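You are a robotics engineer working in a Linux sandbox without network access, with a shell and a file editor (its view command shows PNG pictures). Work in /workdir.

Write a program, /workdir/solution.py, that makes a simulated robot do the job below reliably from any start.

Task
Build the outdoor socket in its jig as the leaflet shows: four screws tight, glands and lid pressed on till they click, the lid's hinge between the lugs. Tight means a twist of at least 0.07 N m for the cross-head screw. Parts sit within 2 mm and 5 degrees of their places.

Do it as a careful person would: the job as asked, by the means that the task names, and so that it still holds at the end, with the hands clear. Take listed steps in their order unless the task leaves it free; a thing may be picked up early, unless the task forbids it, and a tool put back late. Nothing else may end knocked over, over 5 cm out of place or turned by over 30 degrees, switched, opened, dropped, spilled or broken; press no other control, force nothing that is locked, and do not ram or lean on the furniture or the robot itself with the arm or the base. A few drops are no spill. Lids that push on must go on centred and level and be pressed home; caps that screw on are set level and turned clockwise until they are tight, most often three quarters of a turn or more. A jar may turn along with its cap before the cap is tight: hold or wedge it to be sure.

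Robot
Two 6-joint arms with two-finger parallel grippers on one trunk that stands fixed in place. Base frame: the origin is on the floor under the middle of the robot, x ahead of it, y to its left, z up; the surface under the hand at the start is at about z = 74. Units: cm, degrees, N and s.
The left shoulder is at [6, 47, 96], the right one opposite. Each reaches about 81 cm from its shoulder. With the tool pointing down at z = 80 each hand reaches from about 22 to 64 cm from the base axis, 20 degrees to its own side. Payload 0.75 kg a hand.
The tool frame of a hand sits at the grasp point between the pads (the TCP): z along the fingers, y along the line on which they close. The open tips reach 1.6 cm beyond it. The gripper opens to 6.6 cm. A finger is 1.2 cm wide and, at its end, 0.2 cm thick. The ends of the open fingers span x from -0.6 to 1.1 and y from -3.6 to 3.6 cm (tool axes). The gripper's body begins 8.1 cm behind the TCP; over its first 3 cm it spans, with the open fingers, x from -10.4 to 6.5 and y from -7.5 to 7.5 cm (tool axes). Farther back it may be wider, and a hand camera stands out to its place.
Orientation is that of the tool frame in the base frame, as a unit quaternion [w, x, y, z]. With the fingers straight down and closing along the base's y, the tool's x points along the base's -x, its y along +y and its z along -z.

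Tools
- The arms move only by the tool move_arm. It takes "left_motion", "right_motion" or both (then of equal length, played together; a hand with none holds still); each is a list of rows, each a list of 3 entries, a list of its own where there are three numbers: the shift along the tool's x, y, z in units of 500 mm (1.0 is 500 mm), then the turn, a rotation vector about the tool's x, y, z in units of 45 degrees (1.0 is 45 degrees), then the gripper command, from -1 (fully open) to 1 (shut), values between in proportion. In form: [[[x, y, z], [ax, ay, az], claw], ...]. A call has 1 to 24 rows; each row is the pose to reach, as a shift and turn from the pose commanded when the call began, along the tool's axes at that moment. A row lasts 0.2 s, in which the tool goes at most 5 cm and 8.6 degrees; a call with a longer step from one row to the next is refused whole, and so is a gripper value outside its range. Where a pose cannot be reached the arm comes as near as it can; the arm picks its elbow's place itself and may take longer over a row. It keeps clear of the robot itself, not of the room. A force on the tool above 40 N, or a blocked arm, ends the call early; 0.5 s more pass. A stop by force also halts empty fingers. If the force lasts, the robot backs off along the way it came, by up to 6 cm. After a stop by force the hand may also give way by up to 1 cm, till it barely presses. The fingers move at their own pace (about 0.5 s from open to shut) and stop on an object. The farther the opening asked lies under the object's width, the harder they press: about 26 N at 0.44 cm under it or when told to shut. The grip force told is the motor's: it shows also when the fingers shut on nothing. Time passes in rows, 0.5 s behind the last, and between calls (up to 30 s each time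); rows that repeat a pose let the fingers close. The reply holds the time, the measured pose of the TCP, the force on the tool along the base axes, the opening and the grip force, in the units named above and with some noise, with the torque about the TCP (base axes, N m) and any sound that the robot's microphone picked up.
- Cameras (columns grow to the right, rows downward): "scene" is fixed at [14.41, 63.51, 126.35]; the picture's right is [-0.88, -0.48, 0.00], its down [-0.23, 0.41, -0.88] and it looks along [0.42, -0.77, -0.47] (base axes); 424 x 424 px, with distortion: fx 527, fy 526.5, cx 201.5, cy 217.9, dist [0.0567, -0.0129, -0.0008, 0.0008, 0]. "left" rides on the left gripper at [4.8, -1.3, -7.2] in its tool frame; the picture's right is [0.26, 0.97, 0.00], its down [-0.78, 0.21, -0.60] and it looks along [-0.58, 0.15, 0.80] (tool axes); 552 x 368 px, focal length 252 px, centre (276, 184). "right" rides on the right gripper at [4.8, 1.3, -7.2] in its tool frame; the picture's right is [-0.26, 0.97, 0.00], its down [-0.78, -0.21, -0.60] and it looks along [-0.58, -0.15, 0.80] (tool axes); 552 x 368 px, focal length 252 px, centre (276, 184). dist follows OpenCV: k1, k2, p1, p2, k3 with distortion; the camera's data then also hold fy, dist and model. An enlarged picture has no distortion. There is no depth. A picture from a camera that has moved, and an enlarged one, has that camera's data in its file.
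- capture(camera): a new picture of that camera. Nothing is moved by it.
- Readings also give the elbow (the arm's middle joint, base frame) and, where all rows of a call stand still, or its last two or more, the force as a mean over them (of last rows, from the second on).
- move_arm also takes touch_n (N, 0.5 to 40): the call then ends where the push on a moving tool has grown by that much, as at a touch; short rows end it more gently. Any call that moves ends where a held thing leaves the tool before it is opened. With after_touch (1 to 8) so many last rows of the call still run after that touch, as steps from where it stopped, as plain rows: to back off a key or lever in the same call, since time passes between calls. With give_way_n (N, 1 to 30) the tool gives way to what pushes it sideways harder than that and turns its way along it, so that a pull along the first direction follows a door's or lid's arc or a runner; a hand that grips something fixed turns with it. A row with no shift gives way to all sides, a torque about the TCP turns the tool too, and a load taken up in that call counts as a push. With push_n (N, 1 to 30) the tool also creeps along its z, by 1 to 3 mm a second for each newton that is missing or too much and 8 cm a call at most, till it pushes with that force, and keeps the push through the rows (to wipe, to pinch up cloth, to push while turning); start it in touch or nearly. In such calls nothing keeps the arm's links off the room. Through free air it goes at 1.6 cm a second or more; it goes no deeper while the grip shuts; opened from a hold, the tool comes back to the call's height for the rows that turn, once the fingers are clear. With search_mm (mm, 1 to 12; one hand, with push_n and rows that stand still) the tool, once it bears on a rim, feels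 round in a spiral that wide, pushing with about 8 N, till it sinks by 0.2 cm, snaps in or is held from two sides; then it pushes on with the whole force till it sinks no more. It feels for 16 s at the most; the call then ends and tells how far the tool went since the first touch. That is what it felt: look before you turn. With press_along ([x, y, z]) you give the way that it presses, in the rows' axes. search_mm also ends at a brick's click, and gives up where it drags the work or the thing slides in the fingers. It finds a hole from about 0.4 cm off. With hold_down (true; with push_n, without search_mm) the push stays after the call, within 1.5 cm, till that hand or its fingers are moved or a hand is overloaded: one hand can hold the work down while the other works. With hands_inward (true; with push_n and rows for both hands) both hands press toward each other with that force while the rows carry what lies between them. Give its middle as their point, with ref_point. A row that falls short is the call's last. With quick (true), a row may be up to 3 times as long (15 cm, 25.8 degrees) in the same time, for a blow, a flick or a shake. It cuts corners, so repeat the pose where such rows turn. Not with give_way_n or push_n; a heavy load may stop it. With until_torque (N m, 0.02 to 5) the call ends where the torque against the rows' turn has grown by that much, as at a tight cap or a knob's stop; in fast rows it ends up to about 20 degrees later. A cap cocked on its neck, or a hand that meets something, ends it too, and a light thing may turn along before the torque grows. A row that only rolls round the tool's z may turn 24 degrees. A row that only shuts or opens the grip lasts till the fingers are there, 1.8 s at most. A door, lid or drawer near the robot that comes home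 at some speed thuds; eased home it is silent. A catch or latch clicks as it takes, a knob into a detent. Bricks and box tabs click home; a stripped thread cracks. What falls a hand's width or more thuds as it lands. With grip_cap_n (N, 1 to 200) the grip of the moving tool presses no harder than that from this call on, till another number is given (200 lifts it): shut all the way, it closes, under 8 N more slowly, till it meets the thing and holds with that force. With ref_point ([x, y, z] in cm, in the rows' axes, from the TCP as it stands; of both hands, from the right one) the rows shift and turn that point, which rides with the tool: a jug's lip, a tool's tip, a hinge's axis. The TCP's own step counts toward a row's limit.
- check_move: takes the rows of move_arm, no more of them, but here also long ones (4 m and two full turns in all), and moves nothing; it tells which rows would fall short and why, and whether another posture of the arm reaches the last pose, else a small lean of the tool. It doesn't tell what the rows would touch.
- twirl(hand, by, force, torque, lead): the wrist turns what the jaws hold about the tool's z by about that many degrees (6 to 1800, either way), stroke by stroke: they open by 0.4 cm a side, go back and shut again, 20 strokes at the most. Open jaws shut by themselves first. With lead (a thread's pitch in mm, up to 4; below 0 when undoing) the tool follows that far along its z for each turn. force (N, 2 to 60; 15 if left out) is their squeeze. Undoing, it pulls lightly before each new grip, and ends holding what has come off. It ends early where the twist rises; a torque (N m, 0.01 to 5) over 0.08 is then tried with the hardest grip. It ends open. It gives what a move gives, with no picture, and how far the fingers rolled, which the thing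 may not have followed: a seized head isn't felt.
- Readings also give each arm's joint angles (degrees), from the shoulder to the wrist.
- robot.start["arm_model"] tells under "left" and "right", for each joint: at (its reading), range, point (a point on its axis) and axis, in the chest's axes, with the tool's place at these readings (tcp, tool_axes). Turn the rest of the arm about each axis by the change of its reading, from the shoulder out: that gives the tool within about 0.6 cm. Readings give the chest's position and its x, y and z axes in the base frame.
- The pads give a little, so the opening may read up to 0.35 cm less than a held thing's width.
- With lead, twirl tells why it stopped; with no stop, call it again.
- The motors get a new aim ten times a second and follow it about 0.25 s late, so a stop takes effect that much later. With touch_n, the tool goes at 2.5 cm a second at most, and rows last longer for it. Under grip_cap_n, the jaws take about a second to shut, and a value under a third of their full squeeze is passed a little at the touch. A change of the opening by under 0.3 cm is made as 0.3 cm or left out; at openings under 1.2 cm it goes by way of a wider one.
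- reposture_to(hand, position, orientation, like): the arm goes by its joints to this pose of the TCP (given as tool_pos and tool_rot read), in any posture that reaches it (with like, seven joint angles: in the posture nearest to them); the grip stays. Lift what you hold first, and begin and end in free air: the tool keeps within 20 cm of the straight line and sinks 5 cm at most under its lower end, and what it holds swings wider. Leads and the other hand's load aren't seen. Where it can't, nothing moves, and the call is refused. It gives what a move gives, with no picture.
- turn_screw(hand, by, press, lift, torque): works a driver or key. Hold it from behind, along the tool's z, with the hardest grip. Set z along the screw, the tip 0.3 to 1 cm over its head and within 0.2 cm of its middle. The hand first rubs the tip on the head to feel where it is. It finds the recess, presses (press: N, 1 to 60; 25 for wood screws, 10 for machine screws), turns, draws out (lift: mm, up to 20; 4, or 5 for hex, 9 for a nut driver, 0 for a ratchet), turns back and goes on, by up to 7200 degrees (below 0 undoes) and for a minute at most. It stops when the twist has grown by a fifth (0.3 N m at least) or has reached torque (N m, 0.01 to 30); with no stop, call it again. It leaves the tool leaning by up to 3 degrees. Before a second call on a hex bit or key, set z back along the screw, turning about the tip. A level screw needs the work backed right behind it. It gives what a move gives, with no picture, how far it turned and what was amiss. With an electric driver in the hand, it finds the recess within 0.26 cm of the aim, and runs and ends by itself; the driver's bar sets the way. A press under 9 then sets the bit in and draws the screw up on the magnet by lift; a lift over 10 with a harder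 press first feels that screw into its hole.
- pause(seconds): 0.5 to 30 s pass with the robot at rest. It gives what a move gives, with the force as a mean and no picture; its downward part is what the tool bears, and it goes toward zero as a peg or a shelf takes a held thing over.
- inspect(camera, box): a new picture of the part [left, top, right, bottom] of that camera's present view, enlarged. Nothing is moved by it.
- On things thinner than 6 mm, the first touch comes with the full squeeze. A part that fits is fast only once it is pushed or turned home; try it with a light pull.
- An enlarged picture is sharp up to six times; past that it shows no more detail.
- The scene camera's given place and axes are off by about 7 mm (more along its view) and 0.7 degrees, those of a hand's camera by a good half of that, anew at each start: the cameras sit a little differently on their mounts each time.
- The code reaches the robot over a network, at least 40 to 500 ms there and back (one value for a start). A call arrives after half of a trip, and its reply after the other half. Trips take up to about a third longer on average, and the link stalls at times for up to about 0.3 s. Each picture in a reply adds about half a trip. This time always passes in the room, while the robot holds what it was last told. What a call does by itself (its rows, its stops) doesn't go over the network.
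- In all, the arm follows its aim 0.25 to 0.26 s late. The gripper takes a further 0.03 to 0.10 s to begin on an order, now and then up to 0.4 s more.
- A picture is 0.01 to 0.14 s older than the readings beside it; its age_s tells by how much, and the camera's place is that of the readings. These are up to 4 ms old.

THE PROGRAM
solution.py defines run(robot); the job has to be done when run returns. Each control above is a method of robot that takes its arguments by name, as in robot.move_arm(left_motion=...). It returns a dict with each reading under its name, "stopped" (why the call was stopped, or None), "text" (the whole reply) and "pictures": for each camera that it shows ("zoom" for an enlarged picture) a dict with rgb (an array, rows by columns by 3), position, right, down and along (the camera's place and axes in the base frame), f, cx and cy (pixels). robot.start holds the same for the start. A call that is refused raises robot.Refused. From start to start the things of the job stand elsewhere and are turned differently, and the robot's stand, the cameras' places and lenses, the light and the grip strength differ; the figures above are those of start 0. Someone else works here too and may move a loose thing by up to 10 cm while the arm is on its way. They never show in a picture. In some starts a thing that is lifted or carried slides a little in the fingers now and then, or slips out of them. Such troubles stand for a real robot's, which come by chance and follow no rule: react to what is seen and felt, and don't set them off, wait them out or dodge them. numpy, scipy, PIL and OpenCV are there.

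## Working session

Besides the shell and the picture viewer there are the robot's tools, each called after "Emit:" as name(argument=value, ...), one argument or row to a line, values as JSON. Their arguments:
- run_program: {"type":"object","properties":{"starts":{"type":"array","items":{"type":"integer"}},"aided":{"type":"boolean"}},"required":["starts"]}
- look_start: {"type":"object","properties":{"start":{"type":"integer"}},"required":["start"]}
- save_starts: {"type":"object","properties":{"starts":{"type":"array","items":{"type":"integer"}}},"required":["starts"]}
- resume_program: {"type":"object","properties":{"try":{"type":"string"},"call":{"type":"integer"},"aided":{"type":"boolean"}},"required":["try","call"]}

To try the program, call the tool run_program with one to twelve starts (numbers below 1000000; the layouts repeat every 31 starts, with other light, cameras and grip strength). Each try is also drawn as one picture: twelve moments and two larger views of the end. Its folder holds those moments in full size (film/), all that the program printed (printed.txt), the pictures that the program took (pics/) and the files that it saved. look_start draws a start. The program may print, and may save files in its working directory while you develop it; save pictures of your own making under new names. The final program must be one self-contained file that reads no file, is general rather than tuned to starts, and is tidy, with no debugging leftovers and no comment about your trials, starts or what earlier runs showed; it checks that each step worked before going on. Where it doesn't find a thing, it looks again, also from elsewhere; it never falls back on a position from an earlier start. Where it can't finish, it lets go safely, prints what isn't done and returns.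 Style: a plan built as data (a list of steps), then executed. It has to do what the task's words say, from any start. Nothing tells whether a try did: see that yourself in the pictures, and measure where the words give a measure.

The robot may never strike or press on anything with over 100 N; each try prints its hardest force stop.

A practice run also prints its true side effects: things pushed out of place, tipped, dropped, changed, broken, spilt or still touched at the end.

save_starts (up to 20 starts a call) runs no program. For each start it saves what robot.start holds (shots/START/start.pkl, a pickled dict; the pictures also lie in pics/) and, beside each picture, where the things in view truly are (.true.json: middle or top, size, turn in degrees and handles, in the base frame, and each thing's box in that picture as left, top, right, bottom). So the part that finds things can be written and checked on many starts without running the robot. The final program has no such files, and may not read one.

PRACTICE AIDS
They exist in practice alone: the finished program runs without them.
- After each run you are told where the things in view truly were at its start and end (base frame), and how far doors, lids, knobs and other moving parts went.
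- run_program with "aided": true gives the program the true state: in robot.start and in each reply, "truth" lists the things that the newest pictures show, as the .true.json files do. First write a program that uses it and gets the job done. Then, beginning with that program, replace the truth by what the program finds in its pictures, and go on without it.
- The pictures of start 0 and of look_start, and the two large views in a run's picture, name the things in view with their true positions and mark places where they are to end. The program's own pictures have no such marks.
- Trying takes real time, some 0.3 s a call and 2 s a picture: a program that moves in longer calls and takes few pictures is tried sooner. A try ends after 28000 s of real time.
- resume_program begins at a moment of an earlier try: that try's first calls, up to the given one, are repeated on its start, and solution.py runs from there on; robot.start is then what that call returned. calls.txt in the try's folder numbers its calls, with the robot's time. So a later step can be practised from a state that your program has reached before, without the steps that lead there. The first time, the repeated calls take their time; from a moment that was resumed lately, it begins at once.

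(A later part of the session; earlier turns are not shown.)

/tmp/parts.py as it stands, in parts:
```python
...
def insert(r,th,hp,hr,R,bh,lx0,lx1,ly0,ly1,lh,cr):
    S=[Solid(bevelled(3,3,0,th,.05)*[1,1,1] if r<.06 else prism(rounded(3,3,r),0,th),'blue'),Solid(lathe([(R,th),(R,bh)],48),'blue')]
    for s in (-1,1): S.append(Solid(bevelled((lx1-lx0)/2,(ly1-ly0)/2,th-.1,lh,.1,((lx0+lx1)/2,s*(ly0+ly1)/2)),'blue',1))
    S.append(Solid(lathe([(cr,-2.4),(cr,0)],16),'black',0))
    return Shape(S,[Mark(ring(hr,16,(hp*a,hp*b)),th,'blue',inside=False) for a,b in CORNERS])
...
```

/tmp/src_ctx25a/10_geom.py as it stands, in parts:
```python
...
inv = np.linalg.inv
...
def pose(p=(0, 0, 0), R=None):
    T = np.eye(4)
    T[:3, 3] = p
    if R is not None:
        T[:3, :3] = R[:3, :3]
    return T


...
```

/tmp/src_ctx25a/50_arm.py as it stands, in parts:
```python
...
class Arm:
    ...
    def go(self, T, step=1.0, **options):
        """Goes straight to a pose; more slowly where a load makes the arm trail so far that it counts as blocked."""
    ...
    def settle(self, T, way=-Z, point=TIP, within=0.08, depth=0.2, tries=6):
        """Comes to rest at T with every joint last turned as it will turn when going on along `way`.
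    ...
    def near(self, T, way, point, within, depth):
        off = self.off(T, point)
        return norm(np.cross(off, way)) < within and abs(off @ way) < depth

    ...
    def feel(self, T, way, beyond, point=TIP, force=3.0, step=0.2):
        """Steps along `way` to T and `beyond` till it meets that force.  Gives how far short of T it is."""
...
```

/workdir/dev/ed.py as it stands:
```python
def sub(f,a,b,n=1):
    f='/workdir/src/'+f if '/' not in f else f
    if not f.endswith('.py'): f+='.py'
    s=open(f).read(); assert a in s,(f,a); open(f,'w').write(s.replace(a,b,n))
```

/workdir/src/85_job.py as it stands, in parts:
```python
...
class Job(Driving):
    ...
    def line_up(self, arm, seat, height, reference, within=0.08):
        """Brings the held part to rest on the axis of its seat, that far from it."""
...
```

```bash
cd /workdir; for r in 373 377; do echo == $r; grep -B16 -A6 "there is no free way" runs/091_start$r/dev.txt | grep -v "chi\|doubt" | cut -c1-200 | uniq -f2 -c | head -42; done
```

```text
== 373
      1   [235 p62] r sees right gland 0.95 n233 reach 0.8 d [-0.01  0.01  0.04] [0.6 0.6 1.3]
      1   [237 p63] r sees right gland 0.93 n265 reach 0.5 d [-0.03  0.02 -0.01] [0.4 0.2 0.1]
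      1   [239 p64] r sees right gland 0.93 n262 reach 0.5 d [-0.02  0.01 -0.  ] [0.3 0.2 0. ]
      1 [240] settle (array([-0.06,  0.01, -0.01]), array([ 0.14, -0.14,  0.35]))
      1 [242] jaws (0, 2.18)
      1   [244 p65] r sees right gland 0.65 n221 reach 0.3 d [-0.02  0.08  0.02] [-5.3 -1.4 -0.2]
      1   [244 p65] r sees right gland 0.68 n235 reach 0.8 d [-0.02  0.06  0.03] [-7.8 -3.2 -4.6]
      1 [244] pick (True, 2.18, array([-0.02,  0.04,  0.03, -4.37, -3.5 , -0.5 ]))
      1 TROUBLE in 5 press in the right gland : there is no free way for the right arm
      1   [247 p66] r sees right gland 0.67 n221 reach 0.6 d [ 0.    0.01 -0.  ] [-1.4  0.1  0.7]
      1 TROUBLE in 5 press in the right gland : there is no free way for the right arm
      1   [250 p67] r sees right gland 0.70 n230 reach 0.6 d [-0.01  0.01 -0.01] [ 0.6 -0.1  0.3]
      1   [253 p68] r sees right gland 0.42 n210 reach 0.2 d [-0.17  0.2  -0.02] [-0.2  0.7 -0.3]
      1   [253 p68] r sees right gland 0.42 n210 reach 0.8 d [-0.17  0.24 -0.03] [-0.3  2.1  0.4]
      1    feel left 0.84 short 0.99 [ 0.56 -0.04  0.99] [ 0.6  1.5 -0.8]
      1    feel left 0.64 short 0.80 [ 0.52 -0.05  0.8 ] [ 0.8  1.2 -0.7]
      1    feel left 0.44 short 0.64 [ 0.54 -0.09  0.64] [ 0.6  1.5 -0.6]
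== 377
      1   [480] CHECK left hand would fall short: row 23, 24 (row 23: joint 4 at its end (1 is at the shoulder); short by 1.1 cm and 135.0 degrees; another posture of the arm reaches the last pose)
      2   [481] CHECK left hand would fall short: row 21, 22, 23, 24 (row 21: joint 4 at its end (1 is at the shoulder); short by 1.1 cm and 129.0 degrees; another posture of the arm reaches the last pose)
      1   [483] CHECK left hand would fall short: row 22, 23, 24 (row 22: joint 4 at its end (1 is at the shoulder); short by 1.0 cm and 146.0 degrees; another posture of the arm reaches the last pose)
      1   [484] CHECK left hand would fall short: row 21, 22, 23, 24 (row 21: joint 4 at its end (1 is at the shoulder); short by 1.0 cm and 137.0 degrees; another posture of the arm reaches the last pose)
      1   [485] CHECK left hand would fall short: row 22, 23, 24 (row 22: joint 4 at its end (1 is at the shoulder); short by 1.0 cm and 156.0 degrees; another posture of the arm reaches the last pose)
      1   [486] CHECK left hand would fall short: row 22, 23, 24 (row 22: joint 4 at its end (1 is at the shoulder); short by 1.1 cm and 129.0 degrees; another posture of the arm reaches the last pose)
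      1   [487] CHECK left hand would fall short: row 21 (row 21: joint 4 at its end (1 is at the shoulder); short by 1.5 cm and 129.0 degrees; another posture of the arm reaches the last pose)
      1   [488] CHECK left hand would fall short: row 21 (row 21: joint 4 at its end (1 is at the shoulder); short by 1.4 cm and 109.0 degrees; another posture of the arm reaches the last pose)
      1   [489] CHECK left hand would fall short: row 21, 22, 23, 24 (row 21: joint 4 at its end (1 is at the shoulder); short by 1.2 cm and 149.0 degrees; another posture of the arm reaches the last pose)
      1   [490] CHECK left hand would fall short: row 23, 24 (row 23: joint 4 at its end (1 is at the shoulder); short by 1.1 cm and 141.0 degrees; another posture of the arm reaches the last pose)
      1   [491] CHECK left hand would fall short: row 21, 22, 23, 24 (row 21: joint 4 at its end (1 is at the shoulder); short by 1.1 cm and 132.0 degrees; another posture of the arm reaches the last pose)
      1 TROUBLE in 8 set the insert on the gasket : there is no free way for the left arm
      1   [494 p125] l sees insert 0.92 n567 reach 0.6 d [ 0. -0. -0.] [-0.  -0.1  0. ]
      1   [495] CHECK left hand would fall short: row 23, 24 (row 23: joint 4 at its end (1 is at the shoulder); short by 1.1 cm and 140.0 degrees; another posture of the arm reaches the last pose)
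      2   [496] CHECK left hand would fall short: row 21, 22, 23, 24 (row 21: joint 4 at its end (1 is at the shoulder); short by 1.2 cm and 132.0 degrees; another posture of the arm reaches the last pose)
      1   [498] CHECK left hand would fall short: row 22, 23, 24 (row 22: joint 4 at its end (1 is at the shoulder); short by 1.1 cm and 152.0 degrees; another posture of the arm reaches the last pose)
      1   [499] CHECK left hand would fall short: row 21, 22, 23, 24 (row 21: joint 4 at its end (1 is at the shoulder); short by 1.0 cm and 142.0 degrees; another posture of the arm reaches the last pose)
      1   [500] CHECK left hand would fall short: row 22, 23, 24 (row 22: joint 6 at its end (1 is at the shoulder); short by 1.8 cm and 301.0 degrees; another posture of the arm reaches the last pose)
      1   [501] CHECK left hand would fall short: row 22, 23, 24 (row 22: joint 4 at its end (1 is at the shoulder); short by 1.2 cm and 132.0 degrees; another posture of the arm reaches the last pose)
      1   [502] CHECK left hand would fall short: row 21 (row 21: joint 4 at its end (1 is at the shoulder); short by 1.5 cm and 132.0 degrees; another posture of the arm reaches the last pose)
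      1   [503] CHECK left hand would fall short: row 21 (row 21: joint 4 at its end (1 is at the shoulder); short by 1.4 cm and 109.0 degrees; another posture of the arm reaches the last pose)
      1   [504] CHECK left hand would fall short: row 21, 22, 23, 24 (row 21: joint 4 at its end (1 is at the shoulder); short by 1.3 cm and 158.0 degrees; another posture of the arm reaches the last pose)
      1   [505] CHECK left hand would fall short: row 23, 24 (row 23: joint 4 at its end (1 is at the shoulder); short by 1.2 cm and 146.0 degrees; another posture of the arm reaches the last pose)
      1   [506] CHECK left hand would fall short: row 21, 22, 23, 24 (row 21: joint 4 at its end (1 is at the shoulder); short by 1.2 cm and 135.0 degrees; another posture of the arm reaches the last pose)
      1 TROUBLE in 8 set the insert on the gasket : there is no free way for the left arm
      1   [509 p126] l sees insert 0.92 n568 reach 0.6 d [ 0.  0. -0.] [-0. -0. -0.]
      1   [512 p127] l sees insert 0.92 n569 reach 0.2 d [-0.01 -0.01  0.  ] [-0.  -0.1 -0.1]
      1    feel left 0.73 short 0.86 [ 0.23 -0.1   0.86] [ 0.3 -0.6  0.3]
      1    feel left 0.53 short 0.59 [ 0.24 -0.08  0.59] [ 0.5 -0.5  0.5]
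      1    feel left 0.33 short 0.54 [ 0.3  -0.13  0.54] [ 1.5 -1.3  0.4]
      1    feel left 0.13 short 0.28 [ 0.25 -0.09  0.28] [ 0.9 -0.9  0.6]
```

```bash
cd /workdir; export OMP_NUM_THREADS=1 OPENBLAS_NUM_THREADS=1
python3 - <<'EOF'
import sys; sys.path.insert(0,'dev')
from ed import sub
sub('85_job','''        _, tip = self.line_up(arm, head, 0.6, self.jig, 0.15)
        T = head @ inv(arm.grip)
        for _ in range(4):
            arm.settle(pose(-Z * 0.1) @ T, point=tip, within=0.08, depth=0.15)
            if arm.feel(T, -Z, 1.0, tip, force=1.5) < -0.15 and arm.near(T, Z, tip, 0.27, 1.0):    # in the recess
                break
''','''        for attempt in range(4):
            if attempt:
                arm.go(pose(Z * 0.8) @ arm.T, step=0.4, rest=2)
            _, tip = self.line_up(arm, head, 0.6, self.jig, 0.15)
            T = head @ inv(arm.grip)
            arm.settle(pose(-Z * 0.1) @ T, point=tip, within=0.08, depth=0.15)
            if arm.feel(T, -Z, 1.0, tip, force=1.5) < -0.15 and arm.near(T, Z, tip, 0.27, 1.0):    # in the recess
                break
''')
EOF
awk '/^STEP 12/{p=1} /^STEP 13/{p=0} p' runs/091_start368/dev.txt | grep -v "chi\|bearing\|doubt\|review" | awk '!/sees screw 4/ || $2!=last {print} {last=$2}' | cut -c1-135 | sed -n 8,100p
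```

```text
[687] jaws (0, 0.78)
  [689 p194] r sees screw 4 0.98 n226 reach 0.3 d [-0.01  0.01  0.01] [ 1.6 -0.   0.1]
[689] pick (True, 0.78, array([ 0.11, -0.04, -0.04,  1.4 ,  0.2 , -0.04]))
  [693 p195] r sees jig 0.62 n1312 reach 0.3 d [-0.    0.    0.01] [-0.   0.1 -0. ]
  [694 p196] r sees screw hole 0.84 n63 reach 0.3 d [0.16 0.12 0.15] [ 0.  -0.1  0. ]
  [695 p197] r sees screw 4 0.95 n229 reach 0.2 d [-0.02 -0.01  0.01] [ 0.   0.1 -0. ]
  [696 p198] r sees screw hole 0.85 n58 reach 0.1 d [0.06 0.05 0.13] [ 0.1 -0.2  0. ]
  line up [-0.13 -0.68  0.69] [-0.8  0.1 -0.4]
[702] settle (array([ 0.02, -0.01,  0.04]), array([0.14, 0.12, 0.18]))
  [703 p199] r sees screw 4 0.95 n227 reach 0.2 d [-0.01 -0.    0.01] [-0.   0.1 -0. ]
  [704 p200] r sees screw hole 0.00 n0 reach 0.2 d [0.18 0.13 0.14] [ 0.  -0.1  0. ]
  line up [ 0.01 -0.01  0.05] [0.1 0.2 0.1]
   feel left 1.30 short 1.29 [0.01 0.   1.29] [0.1 0.4 0.3]
   feel left 1.05 short 1.20 [0.06 0.06 1.2 ] [1.2 1.3 1. ]
   feel left 0.80 short 1.20 [0.11 0.11 1.2 ] [-0.6 -0.2  3.7]
   wriggle [-0.  0.  0.] [0. 0. 0.] [0.17 0.16 0.47] [ 0.1 -0.5  5.3]
   wriggle [-0.  0.  0.] [-0.17 -0.16  0.  ] [0.05 0.02 0.46] [3.4 3.4 0.9]
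   wriggle [ 0.14 -0.14 -0.  ] [-0.09 -0.08  0.  ] [0.1  0.02 0.49] [-3.1 -2.6  1.9]
   wriggle [ 0.14 -0.14 -0.  ] [-0.05 -0.24  0.  ] [0.27 0.06 0.47] [0.6 2.  8.1]
   wriggle [-0.14  0.14  0.  ] [-0.09 -0.22  0.  ] [ 0.12 -0.04  0.46] [ 1.4 -0.   7.8]
   wriggle [-0.14  0.14  0.  ] [-0.34 -0.04  0.  ] [0.15 0.05 0.43] [ 1.3 -0.4  7. ]
  [715 p201] r sees screw 4 0.47 n108 reach 0.2 d [-0.1  -0.11  0.1 ] [-7.1  7.7  4.6]
  swing 0.97 n166 ev 103 tilt 2
  [716 p202] r sees screw 4 0.96 n227 reach 0.2 d [ 0.  0. -0.] [ 0.1 -0.  -0. ]
  [717 p203] r sees screw 4 0.96 n227 reach 0.2 d [ 0.  0. -0.] [ 0.  0. -0.]
  [718 p204] r sees screw hole 0.21 n66 reach 0.2 d [0.09 0.01 0.04] [-0. -0.  0.]
  line up [0.27 0.03 0.69] [-1.3  1.1 -0.3]
[722] settle (array([ 0.02, -0.01,  0.07]), array([0.05, 0.11, 0.01]))
  [723 p205] r sees screw 4 0.97 n227 reach 0.2 d [-0. -0.  0.] [ 0.  0. -0.]
  [724 p206] r sees screw hole 0.00 n0 reach 0.2 d [0.2  0.13 0.17] [ 0.1 -0.1 -0. ]
  line up [ 0.01 -0.01  0.07] [ 0.1  0.1 -0. ]
   feel left 1.32 short 1.28 [-0.02 -0.01  1.28] [ 0.1 -0.7 -0.1]
   feel left 1.07 short 1.22 [0.07 0.01 1.22] [-0.1 -0.8  1.5]
   feel left 0.82 short 1.19 [0.15 0.09 1.19] [ 0.2 -1.   3.8]
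   wriggle [-0.  0.  0.] [0. 0. 0.] [0.2  0.13 0.47] [0.6 0.6 7.1]
   wriggle [-0.  0.  0.] [-0.2  -0.13  0.  ] [-0.04 -0.06  0.49] [3.  2.4 1.6]
   wriggle [ 0.14 -0.14 -0.01] [-0.1  -0.06  0.  ] [0.06 0.01 0.48] [-3.2 -2.5  3.4]
   wriggle [ 0.14 -0.14 -0.01] [-0.01 -0.22  0.  ] [ 0.15 -0.05  0.48] [-0.9  0.3  4.2]
   wriggle [-0.14  0.14  0.01] [-0.01 -0.15  0.  ] [ 0.19 -0.02  0.48] [-2.2 -3.3  3.9]
   wriggle [-0.14  0.14  0.01] [-0.26  0.    0.  ] [0.18 0.01 0.46] [2.4 1.1 4.9]
  [735 p207] r sees screw 4 0.44 n115 reach 0.2 d [-0.17 -0.07  0.08] [-4.7  5.1 -8.7]
  swing 0.98 n170 ev 107 tilt 2
  [736 p208] r sees screw 4 0.98 n226 reach 0.2 d [ 0.01  0.   -0.01] [ 0.   0.1 -0. ]
  [737 p209] r sees screw 4 0.98 n226 reach 0.2 d [ 0.    0.   -0.01] [-0.  0. -0.]
  [738 p210] r sees screw hole 0.00 n0 reach 0.2 d [0.17 0.06 0.13] [ 0. -0. -0.]
  line up [-0.09 -0.19  0.07] [-1.2  1.9 -0.6]
[740] settle (array([-0.02, -0.01, -0.02]), array([ 0.09, -0.28, -0.01]))
  [741 p211] r sees screw 4 0.98 n226 reach 0.2 d [-0. -0.  0.] [-0.  0. -0.]
  [742 p212] r sees screw hole 0.30 n39 reach 0.2 d [ 0.26 -0.03  0.12] [-0.1 -0.   0. ]
  line up [-0.01 -0.01 -0.02] [ 0.1 -0.3 -0. ]
   feel left 1.23 short 1.25 [ 0.03 -0.    1.25] [0.2 0.1 0. ]
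   feel left 0.98 short 1.18 [0.08 0.01 1.18] [-0.5 -0.9  2. ]
   wriggle [-0.  0.  0.] [0. 0. 0.] [0.18 0.1  0.47] [-0.9 -1.1  5.4]
   wriggle [-0.  0.  0.] [-0.18 -0.1   0.  ] [0.04 0.01 0.47] [2.4 2.1 2. ]
   wriggle [ 0.14 -0.14 -0.  ] [-0.09 -0.05  0.  ] [ 0.01 -0.02  0.48] [-2.6 -1.4  5.8]
   wriggle [ 0.14 -0.14 -0.  ] [ 0.04 -0.17  0.  ] [ 0.07 -0.01  0.49] [-2.8 -2.   3.9]
   wriggle [-0.14  0.14  0.  ] [ 0.06 -0.15  0.  ] [0.13 0.05 0.48] [ 0.4 -1.   5.8]
   wriggle [-0.14  0.14  0.  ] [-0.19 -0.06  0.  ] [0.05 0.05 0.47] [3.1 2.7 1.3]
  [752 p213] r sees screw 4 0.47 n112 reach 0.2 d [-0.2  -0.07  0.08] [ -2.4   3.  -14. ]
  swing 0.99 n172 ev 110 tilt 1
  [753 p214] r sees screw 4 0.98 n226 reach 0.2 d [ 0.  0. -0.] [-0.   0.1 -0. ]
  [754 p215] r sees screw 4 0.97 n226 reach 0.2 d [ 0.  0. -0.] [-0.  0. -0.]
  [755 p216] r sees screw hole 0.18 n65 reach 0.2 d [-0.22  0.23 -0.02] [ 0.1  0.1 -0. ]
  line up [0.05 0.07 0.22] [-0.3  0.6 -0.3]
[759] settle (array([ 0.04, -0.01, -0.04]), array([-0.14,  0.  ,  0.01]))
  [760 p217] r sees screw 4 0.98 n226 reach 0.2 d [-0. -0.  0.] [ 0.  0. -0.]
  [761 p218] r sees screw hole 0.00 n0 reach 0.2 d [0.13 0.05 0.11] [ 0. -0. -0.]
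  line up [ 0.03 -0.02 -0.04] [-0.1  0.   0. ]
   feel left 1.21 short 1.22 [-0.01 -0.    1.22] [-0.2 -0.2 -0.2]
   feel left 0.96 short 1.17 [0.05 0.03 1.17] [-0.9 -0.4  1.7]
   feel left 0.71 short 1.18 [0.17 0.11 1.18] [-1.2 -0.6  3.9]
   wriggle [-0.  0.  0.] [0. 0. 0.] [0.15 0.1  0.47] [0.  0.2 5.9]
   wriggle [-0.  0.  0.] [-0.15 -0.1   0.  ] [0.15 0.11 0.46] [2.8 2.1 4.2]
   wriggle [ 0.14 -0.14 -0.  ] [-0.15 -0.1   0.  ] [0.07 0.02 0.46] [-1.7 -0.9  2.2]
   wriggle [ 0.14 -0.14 -0.  ] [-0.08 -0.27  0.  ] [0.11 0.01 0.45] [1.1 2.6 7.8]
   wriggle [-0.14  0.14  0.  ] [-0.02 -0.21  0.  ] [ 0.03 -0.08  0.47] [-1.9 -2.4  2.2]
   wriggle [-0.14  0.14  0.  ] [-0.19  0.01  0.  ] [0.01 0.17 0.47] [-0.2 -1.1  2.3]
  [772 p219] r sees screw 4 0.44 n115 reach 0.2 d [-0.16 -0.15  0.09] [-1.   0.6  4. ]
  swing 0.99 n171 ev 110 tilt 1
  [773 p220] r sees screw 4 0.98 n225 reach 0.2 d [ 0.  0. -0.] [-0.  0.  0.]
  [774 p221] r sees screw 4 0.98 n225 reach 0.2 d [0. 0. 0.] [-0.  0.  0.]
  [775 p222] r sees screw hole 0.00 n0 reach 0.2 d [0.17 0.11 0.17] [0. 0. 0.]
  line up [-0.24 -0.25  0.23] [-0.3  0.5 -0.4]
[781] settle (array([0.14, 0.21, 0.4 ]), array([ 0.41, -0.61,  0.09]))
  [782 p223] r sees screw 4 0.97 n225 reach 0.2 d [-0. -0.  0.] [ 0.   0.1 -0. ]
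  [783 p224] r sees screw hole 0.23 n66 reach 0.2 d [ 0.13 -0.04  0.07] [-0.1 -0.   0. ]
  line up [0.15 0.22 0.4 ] [ 0.4 -0.5  0.1]
[784] settle (array([ 0.01, -0.04,  0.  ]), array([-0.01,  0.19, -0.07]))
  [785 p225] r sees screw 4 0.98 n225 reach 0.2 d [ 0.  0. -0.] [-0.  0.  0.]
  [786 p226] r sees screw hole 0.17 n57 reach 0.2 d [-0.12  0.28  0.09] [ 0.1  0.1 -0. ]
  line up [ 0.01 -0.04 -0.  ] [-0.   0.2 -0.1]
   feel left 1.25 short 1.30 [-0.03 -0.04  1.3 ] [0.5 0.4 0.4]
   feel left 1.00 short 1.17 [ 0.01 -0.01  1.17] [-0.4 -0.   2. ]
```

```bash
cd /workdir && export OMP_NUM_THREADS=1 OPENBLAS_NUM_THREADS=1 && python3 dev/clean.py && wc -l solution.py && python3 -m py_compile solution.py && diff /tmp/clean_v2.py solution.py; cp solution.py /tmp/clean_v3.py
```

```text
attrs never read set()
globals never read []
2649 lines; over 120: 0 prints 3
2648 solution.py
2540,2542c2540,2544
<         _, tip = self.line_up(arm, head, 0.6, self.jig, 0.15)
<         T = head @ inv(arm.grip)
<         for _ in range(4):
---
>         for attempt in range(4):
>             if attempt:
>                 arm.go(pose(Z * 0.8) @ arm.T, step=0.4, rest=2)
>             _, tip = self.line_up(arm, head, 0.6, self.jig, 0.15)
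>             T = head @ inv(arm.grip)
```

```bash
cd /workdir && sed -n 2480,2648p solution.py
```

```text
        if not strip.fixed:
            raise Trouble('the terminal strip does not drop into its pocket')

    def press_in(self, gland):
        if gland.fixed:
            return
        arm, grip, seat = self.bring(gland)
        _, point = self.line_up(arm, seat, 1.2, self.jig, 0.06)
        self.work_in(arm, seat, point, 0.6)
        if not self.press_home(arm, -seat[:3, 2], point, (10, 14, 18, 22, 26)):
            arm.go(seat @ pose(Z * gland.lift) @ inv(arm.grip), step=0.4)
            raise Trouble('the %s did not click' % gland.name)
        self.leave(arm, grip, seat, gland.lift)

    def seat_gasket(self, arm, grip, seat):
        self.line_up(arm, seat, 1.3, self.jig, 0.12)
        self.line_up(arm, seat, grip.drop, self.jig, 0.06)
        self.leave(arm, grip, seat)

    def seat_insert(self, arm, grip, seat):
        self.line_up(arm, seat, 3.5, self.jig, 0.2)
        _, point = self.line_up(arm, seat, 2.0, self.jig, 0.05)
        self.work_in(arm, seat, point, 0.9)
        self.leave(arm, grip, seat)

    def holds_screw_well(self, arm, grip):
        """Whether the screw shows in the fingers, and has not swung far from where the grip should hold it."""
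        return max(self.regard_swing(arm), angle_between(arm.grip[:3, 2], grip.T[2, :3])) < 30 and self.regard(arm)

    def seat_screw(self, arm, grip, seat):
        """A screw pivots easily in the fingers: its tip is only rubbed sideways, and lifted to go ahead or back."""
        self.hole.T = pose(seat[:3, 3] - Z * 0.8)
        self.locate(arm, self.jig)
        self.locate(arm, self.hole, 0.15)
        for k, ahead in enumerate((0.04, 0.04, 0.14, -0.06, 0.22, -0.14)):
            if (k or arm.held.fallen or arm.held.askew) and not self.holds_screw_well(arm, grip):
                self.retried = True
                break
            aim = self.hole.T[:3, 3] + ahead * unit(arm.T[:3, 2] * (1, 1, 0)) + 0.8 * Z
            above, point = self.line_up(arm, pose(aim, seat), 1.5, self.hole, 0.04)
            T = pose(-Z * 1.5) @ arm.adopt(above, -Z, point)
            short = arm.feel(T, -Z, 0.0, point, force=2.0, step=0.25)
            if short > 0.9 and arm.wriggle(pose(Z * 0.72) @ T, -Z, point, np.outer((0, -0.2, 0.2), T[:3, 1]), 0.18, 2):
                short = arm.feel(T, -Z, 0.0, point, force=2.0, step=0.25)
            strokes = at_height(0.8 * SEEKING[:6], 0)
            sunk = short < 0.32 or short < 0.9 and arm.wriggle(T, -Z, point, strokes, min(short - 0.18, 0.3), 2)
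            if sunk and self.regard_swing(arm) < 50:
                self.leave(arm, grip, seat)
                return
            arm.go(pose(Z * 1.8) @ T, step=0.4, rest=2)
        raise Trouble('%s does not go into its hole' % arm.held.name)

    def drive(self, screw):
        """Runs a screw in till the driver's clutch clicks."""
        arm = self.holder(self.driver) or self.take_driver()
        hole = apply(self.jig.T, screw.seat[:3, 3])
        head, _ = self.stance(arm, hole)
        self.travel(arm, pose(Z * 2) @ head @ inv(arm.grip))
        if self.locate(arm, self.jig) and self.locate(arm, screw, 0.2):
            head[:2, 3] += np.clip(screw.T[:3, 3] - hole, -0.08, 0.08)[:2]
        for attempt in range(4):
            if attempt:
                arm.go(pose(Z * 0.8) @ arm.T, step=0.4, rest=2)
            _, tip = self.line_up(arm, head, 0.6, self.jig, 0.15)
            T = head @ inv(arm.grip)
            arm.settle(pose(-Z * 0.1) @ T, point=tip, within=0.08, depth=0.15)
            if arm.feel(T, -Z, 1.0, tip, force=1.5) < -0.15 and arm.near(T, Z, tip, 0.27, 1.0):    # in the recess
                break
        arm.heard, forces = '', np.linspace(2, 12, 5)
        for _ in range(8):
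            arm.push([-Z * force for force in forces], tip, pose(Z * arm.off(T, tip)[2]) @ T, rest=10)
            forces = [12]
            if 'click' in arm.heard or not arm.near(pose(-Z * 0.4) @ T, Z, tip, 0.5, 0.7):      # or it has slid off
                break
        sunk = arm.near(pose(-Z * 0.8) @ T, Z, tip, 0.3, 0.25)
        arm.push([-Z * 6, -Z * 2], tip)
        unwound = arm.T @ arm.grip @ turned(Z * 3) @ inv(arm.grip)
        arm.go(unwound, step=0.3, rest=2)
        arm.go(pose(Z * 1.8) @ unwound, step=0.25, rest=2)
        if 'click' not in arm.heard or not sunk:
            self.regard_swing(arm)
            raise Trouble('%s did not run in tight' % screw.name)
        screw.T = pose(hole - Z * 0.43)

    def stow_driver(self):
        arm = self.holder(self.driver)
        if not arm:
            return
        self.bore.T = self.block.T
        mouth, _ = self.stance(arm, self.bore.T[:3, 3], -Z * BORE_DEPTH, yaw_of(self.block.T) + np.arange(-15, 16, 3))
        for aside in (0, 1.5, -1.5, 3):
            self.travel(arm, mouth @ pose((abs(aside), aside, 2.5)) @ inv(arm.grip))
            self.regard(arm)
            if self.locate(arm, self.bore, 1.2):
                break
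        else:
            raise Trouble('the hole in the tool block does not show')
        _, tip = self.line_up(arm, pose(self.bore.T[:3, 3], mouth), 0.8, self.bore, 0.12)
        self.work_in(arm, pose(self.bore.T[:3, 3] - Z * BORE_DEPTH, mouth), tip, 0.9, step=0.4)
        arm.sag -= arm.give(arm.q, -Z * DRIVER_WEIGHT, TIP)
        arm.push([np.zeros(3)])
        self.release(arm, OPEN)
        self.driver.T = pose(self.bore.T[:3, 3] - Z * BORE_DEPTH, levelled(self.driver.T))
        self.driver.askew = True
        arm.go(arm.T @ pose(-Z * 7), rest=2)

    def seat_lid(self, arm, grip, seat):
        self.line_up(arm, seat, 1.8, self.jig, 0.15)
        _, point = self.line_up(arm, seat, 0.9, self.jig, 0.05)
        self.work_in(arm, seat, point, 0.37)
        self.leave(arm, grip, seat)
        self.lid.fixed = False
        if 'snap' not in arm.heard and not self.poke(arm, apply(seat, Z * 0.95)):
            raise Trouble('the lid did not click')
        self.lid.fixed = True

    def clear_hands(self):
        for arm in self.arms:
            self.park(arm)

    def give_up(self):
        """Puts down what the hands hold and takes them clear."""
        for arm in self.arms:
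            with contextlib.suppress(Trouble, self.robot.Refused):
                self.put_away(arm)
                self.park(arm)


# ---------------------------------------------------------------- the plan

def make_plan(job):
    """The steps in the leaflet's order: what each is for, its method and that method's arguments."""
    return [
        ('see how the cameras sit', job.calibrate_cameras),
        ('find the jig and see how the arms read', job.calibrate_arms),
        ('find the parts and the driver', job.survey),
        ('set the box into the jig', job.fit, job.box, job.seat_box),
        ('lay the terminal strip into its pocket', job.place_strip),
        *[('press in the ' + gland.name, job.press_in, gland) for gland in job.glands],
        ('lay the gasket on the box', job.fit, job.gasket, job.seat_gasket),
        ('set the insert on the gasket', job.fit, job.insert, job.seat_insert),
        *[('stand %s in its hole' % screw.name, job.fit, screw, job.seat_screw) for screw in job.screws],
        *[('drive %s tight' % job.screws[k].name, job.drive, job.screws[k]) for k in (0, 3, 1, 2)],
        ('put the driver back', job.stow_driver),
        ('press the lid on', job.fit, job.lid, job.seat_lid),
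        ('take the hands clear', job.clear_hands),
    ]


def attempt(job, task, step, arguments):
    """Does a step, and again if it goes wrong.  Tells whether it worked in the end."""
    for _ in range(10):
        try:
            step(*arguments)
            return True
        except (Trouble, job.robot.Refused) as trouble:
            print('Trying to %s: %s' % (task, trouble))
    return False


def run(robot):
    job = Job(robot)
    plan = make_plan(job)
    for number, (task, step, *arguments) in enumerate(plan):
        if not attempt(job, task, step, arguments):
            job.give_up()
            print('Not done: ' + '; '.join(left[0] for left in plan[number:]))
            return
    print('The socket is built.')
```

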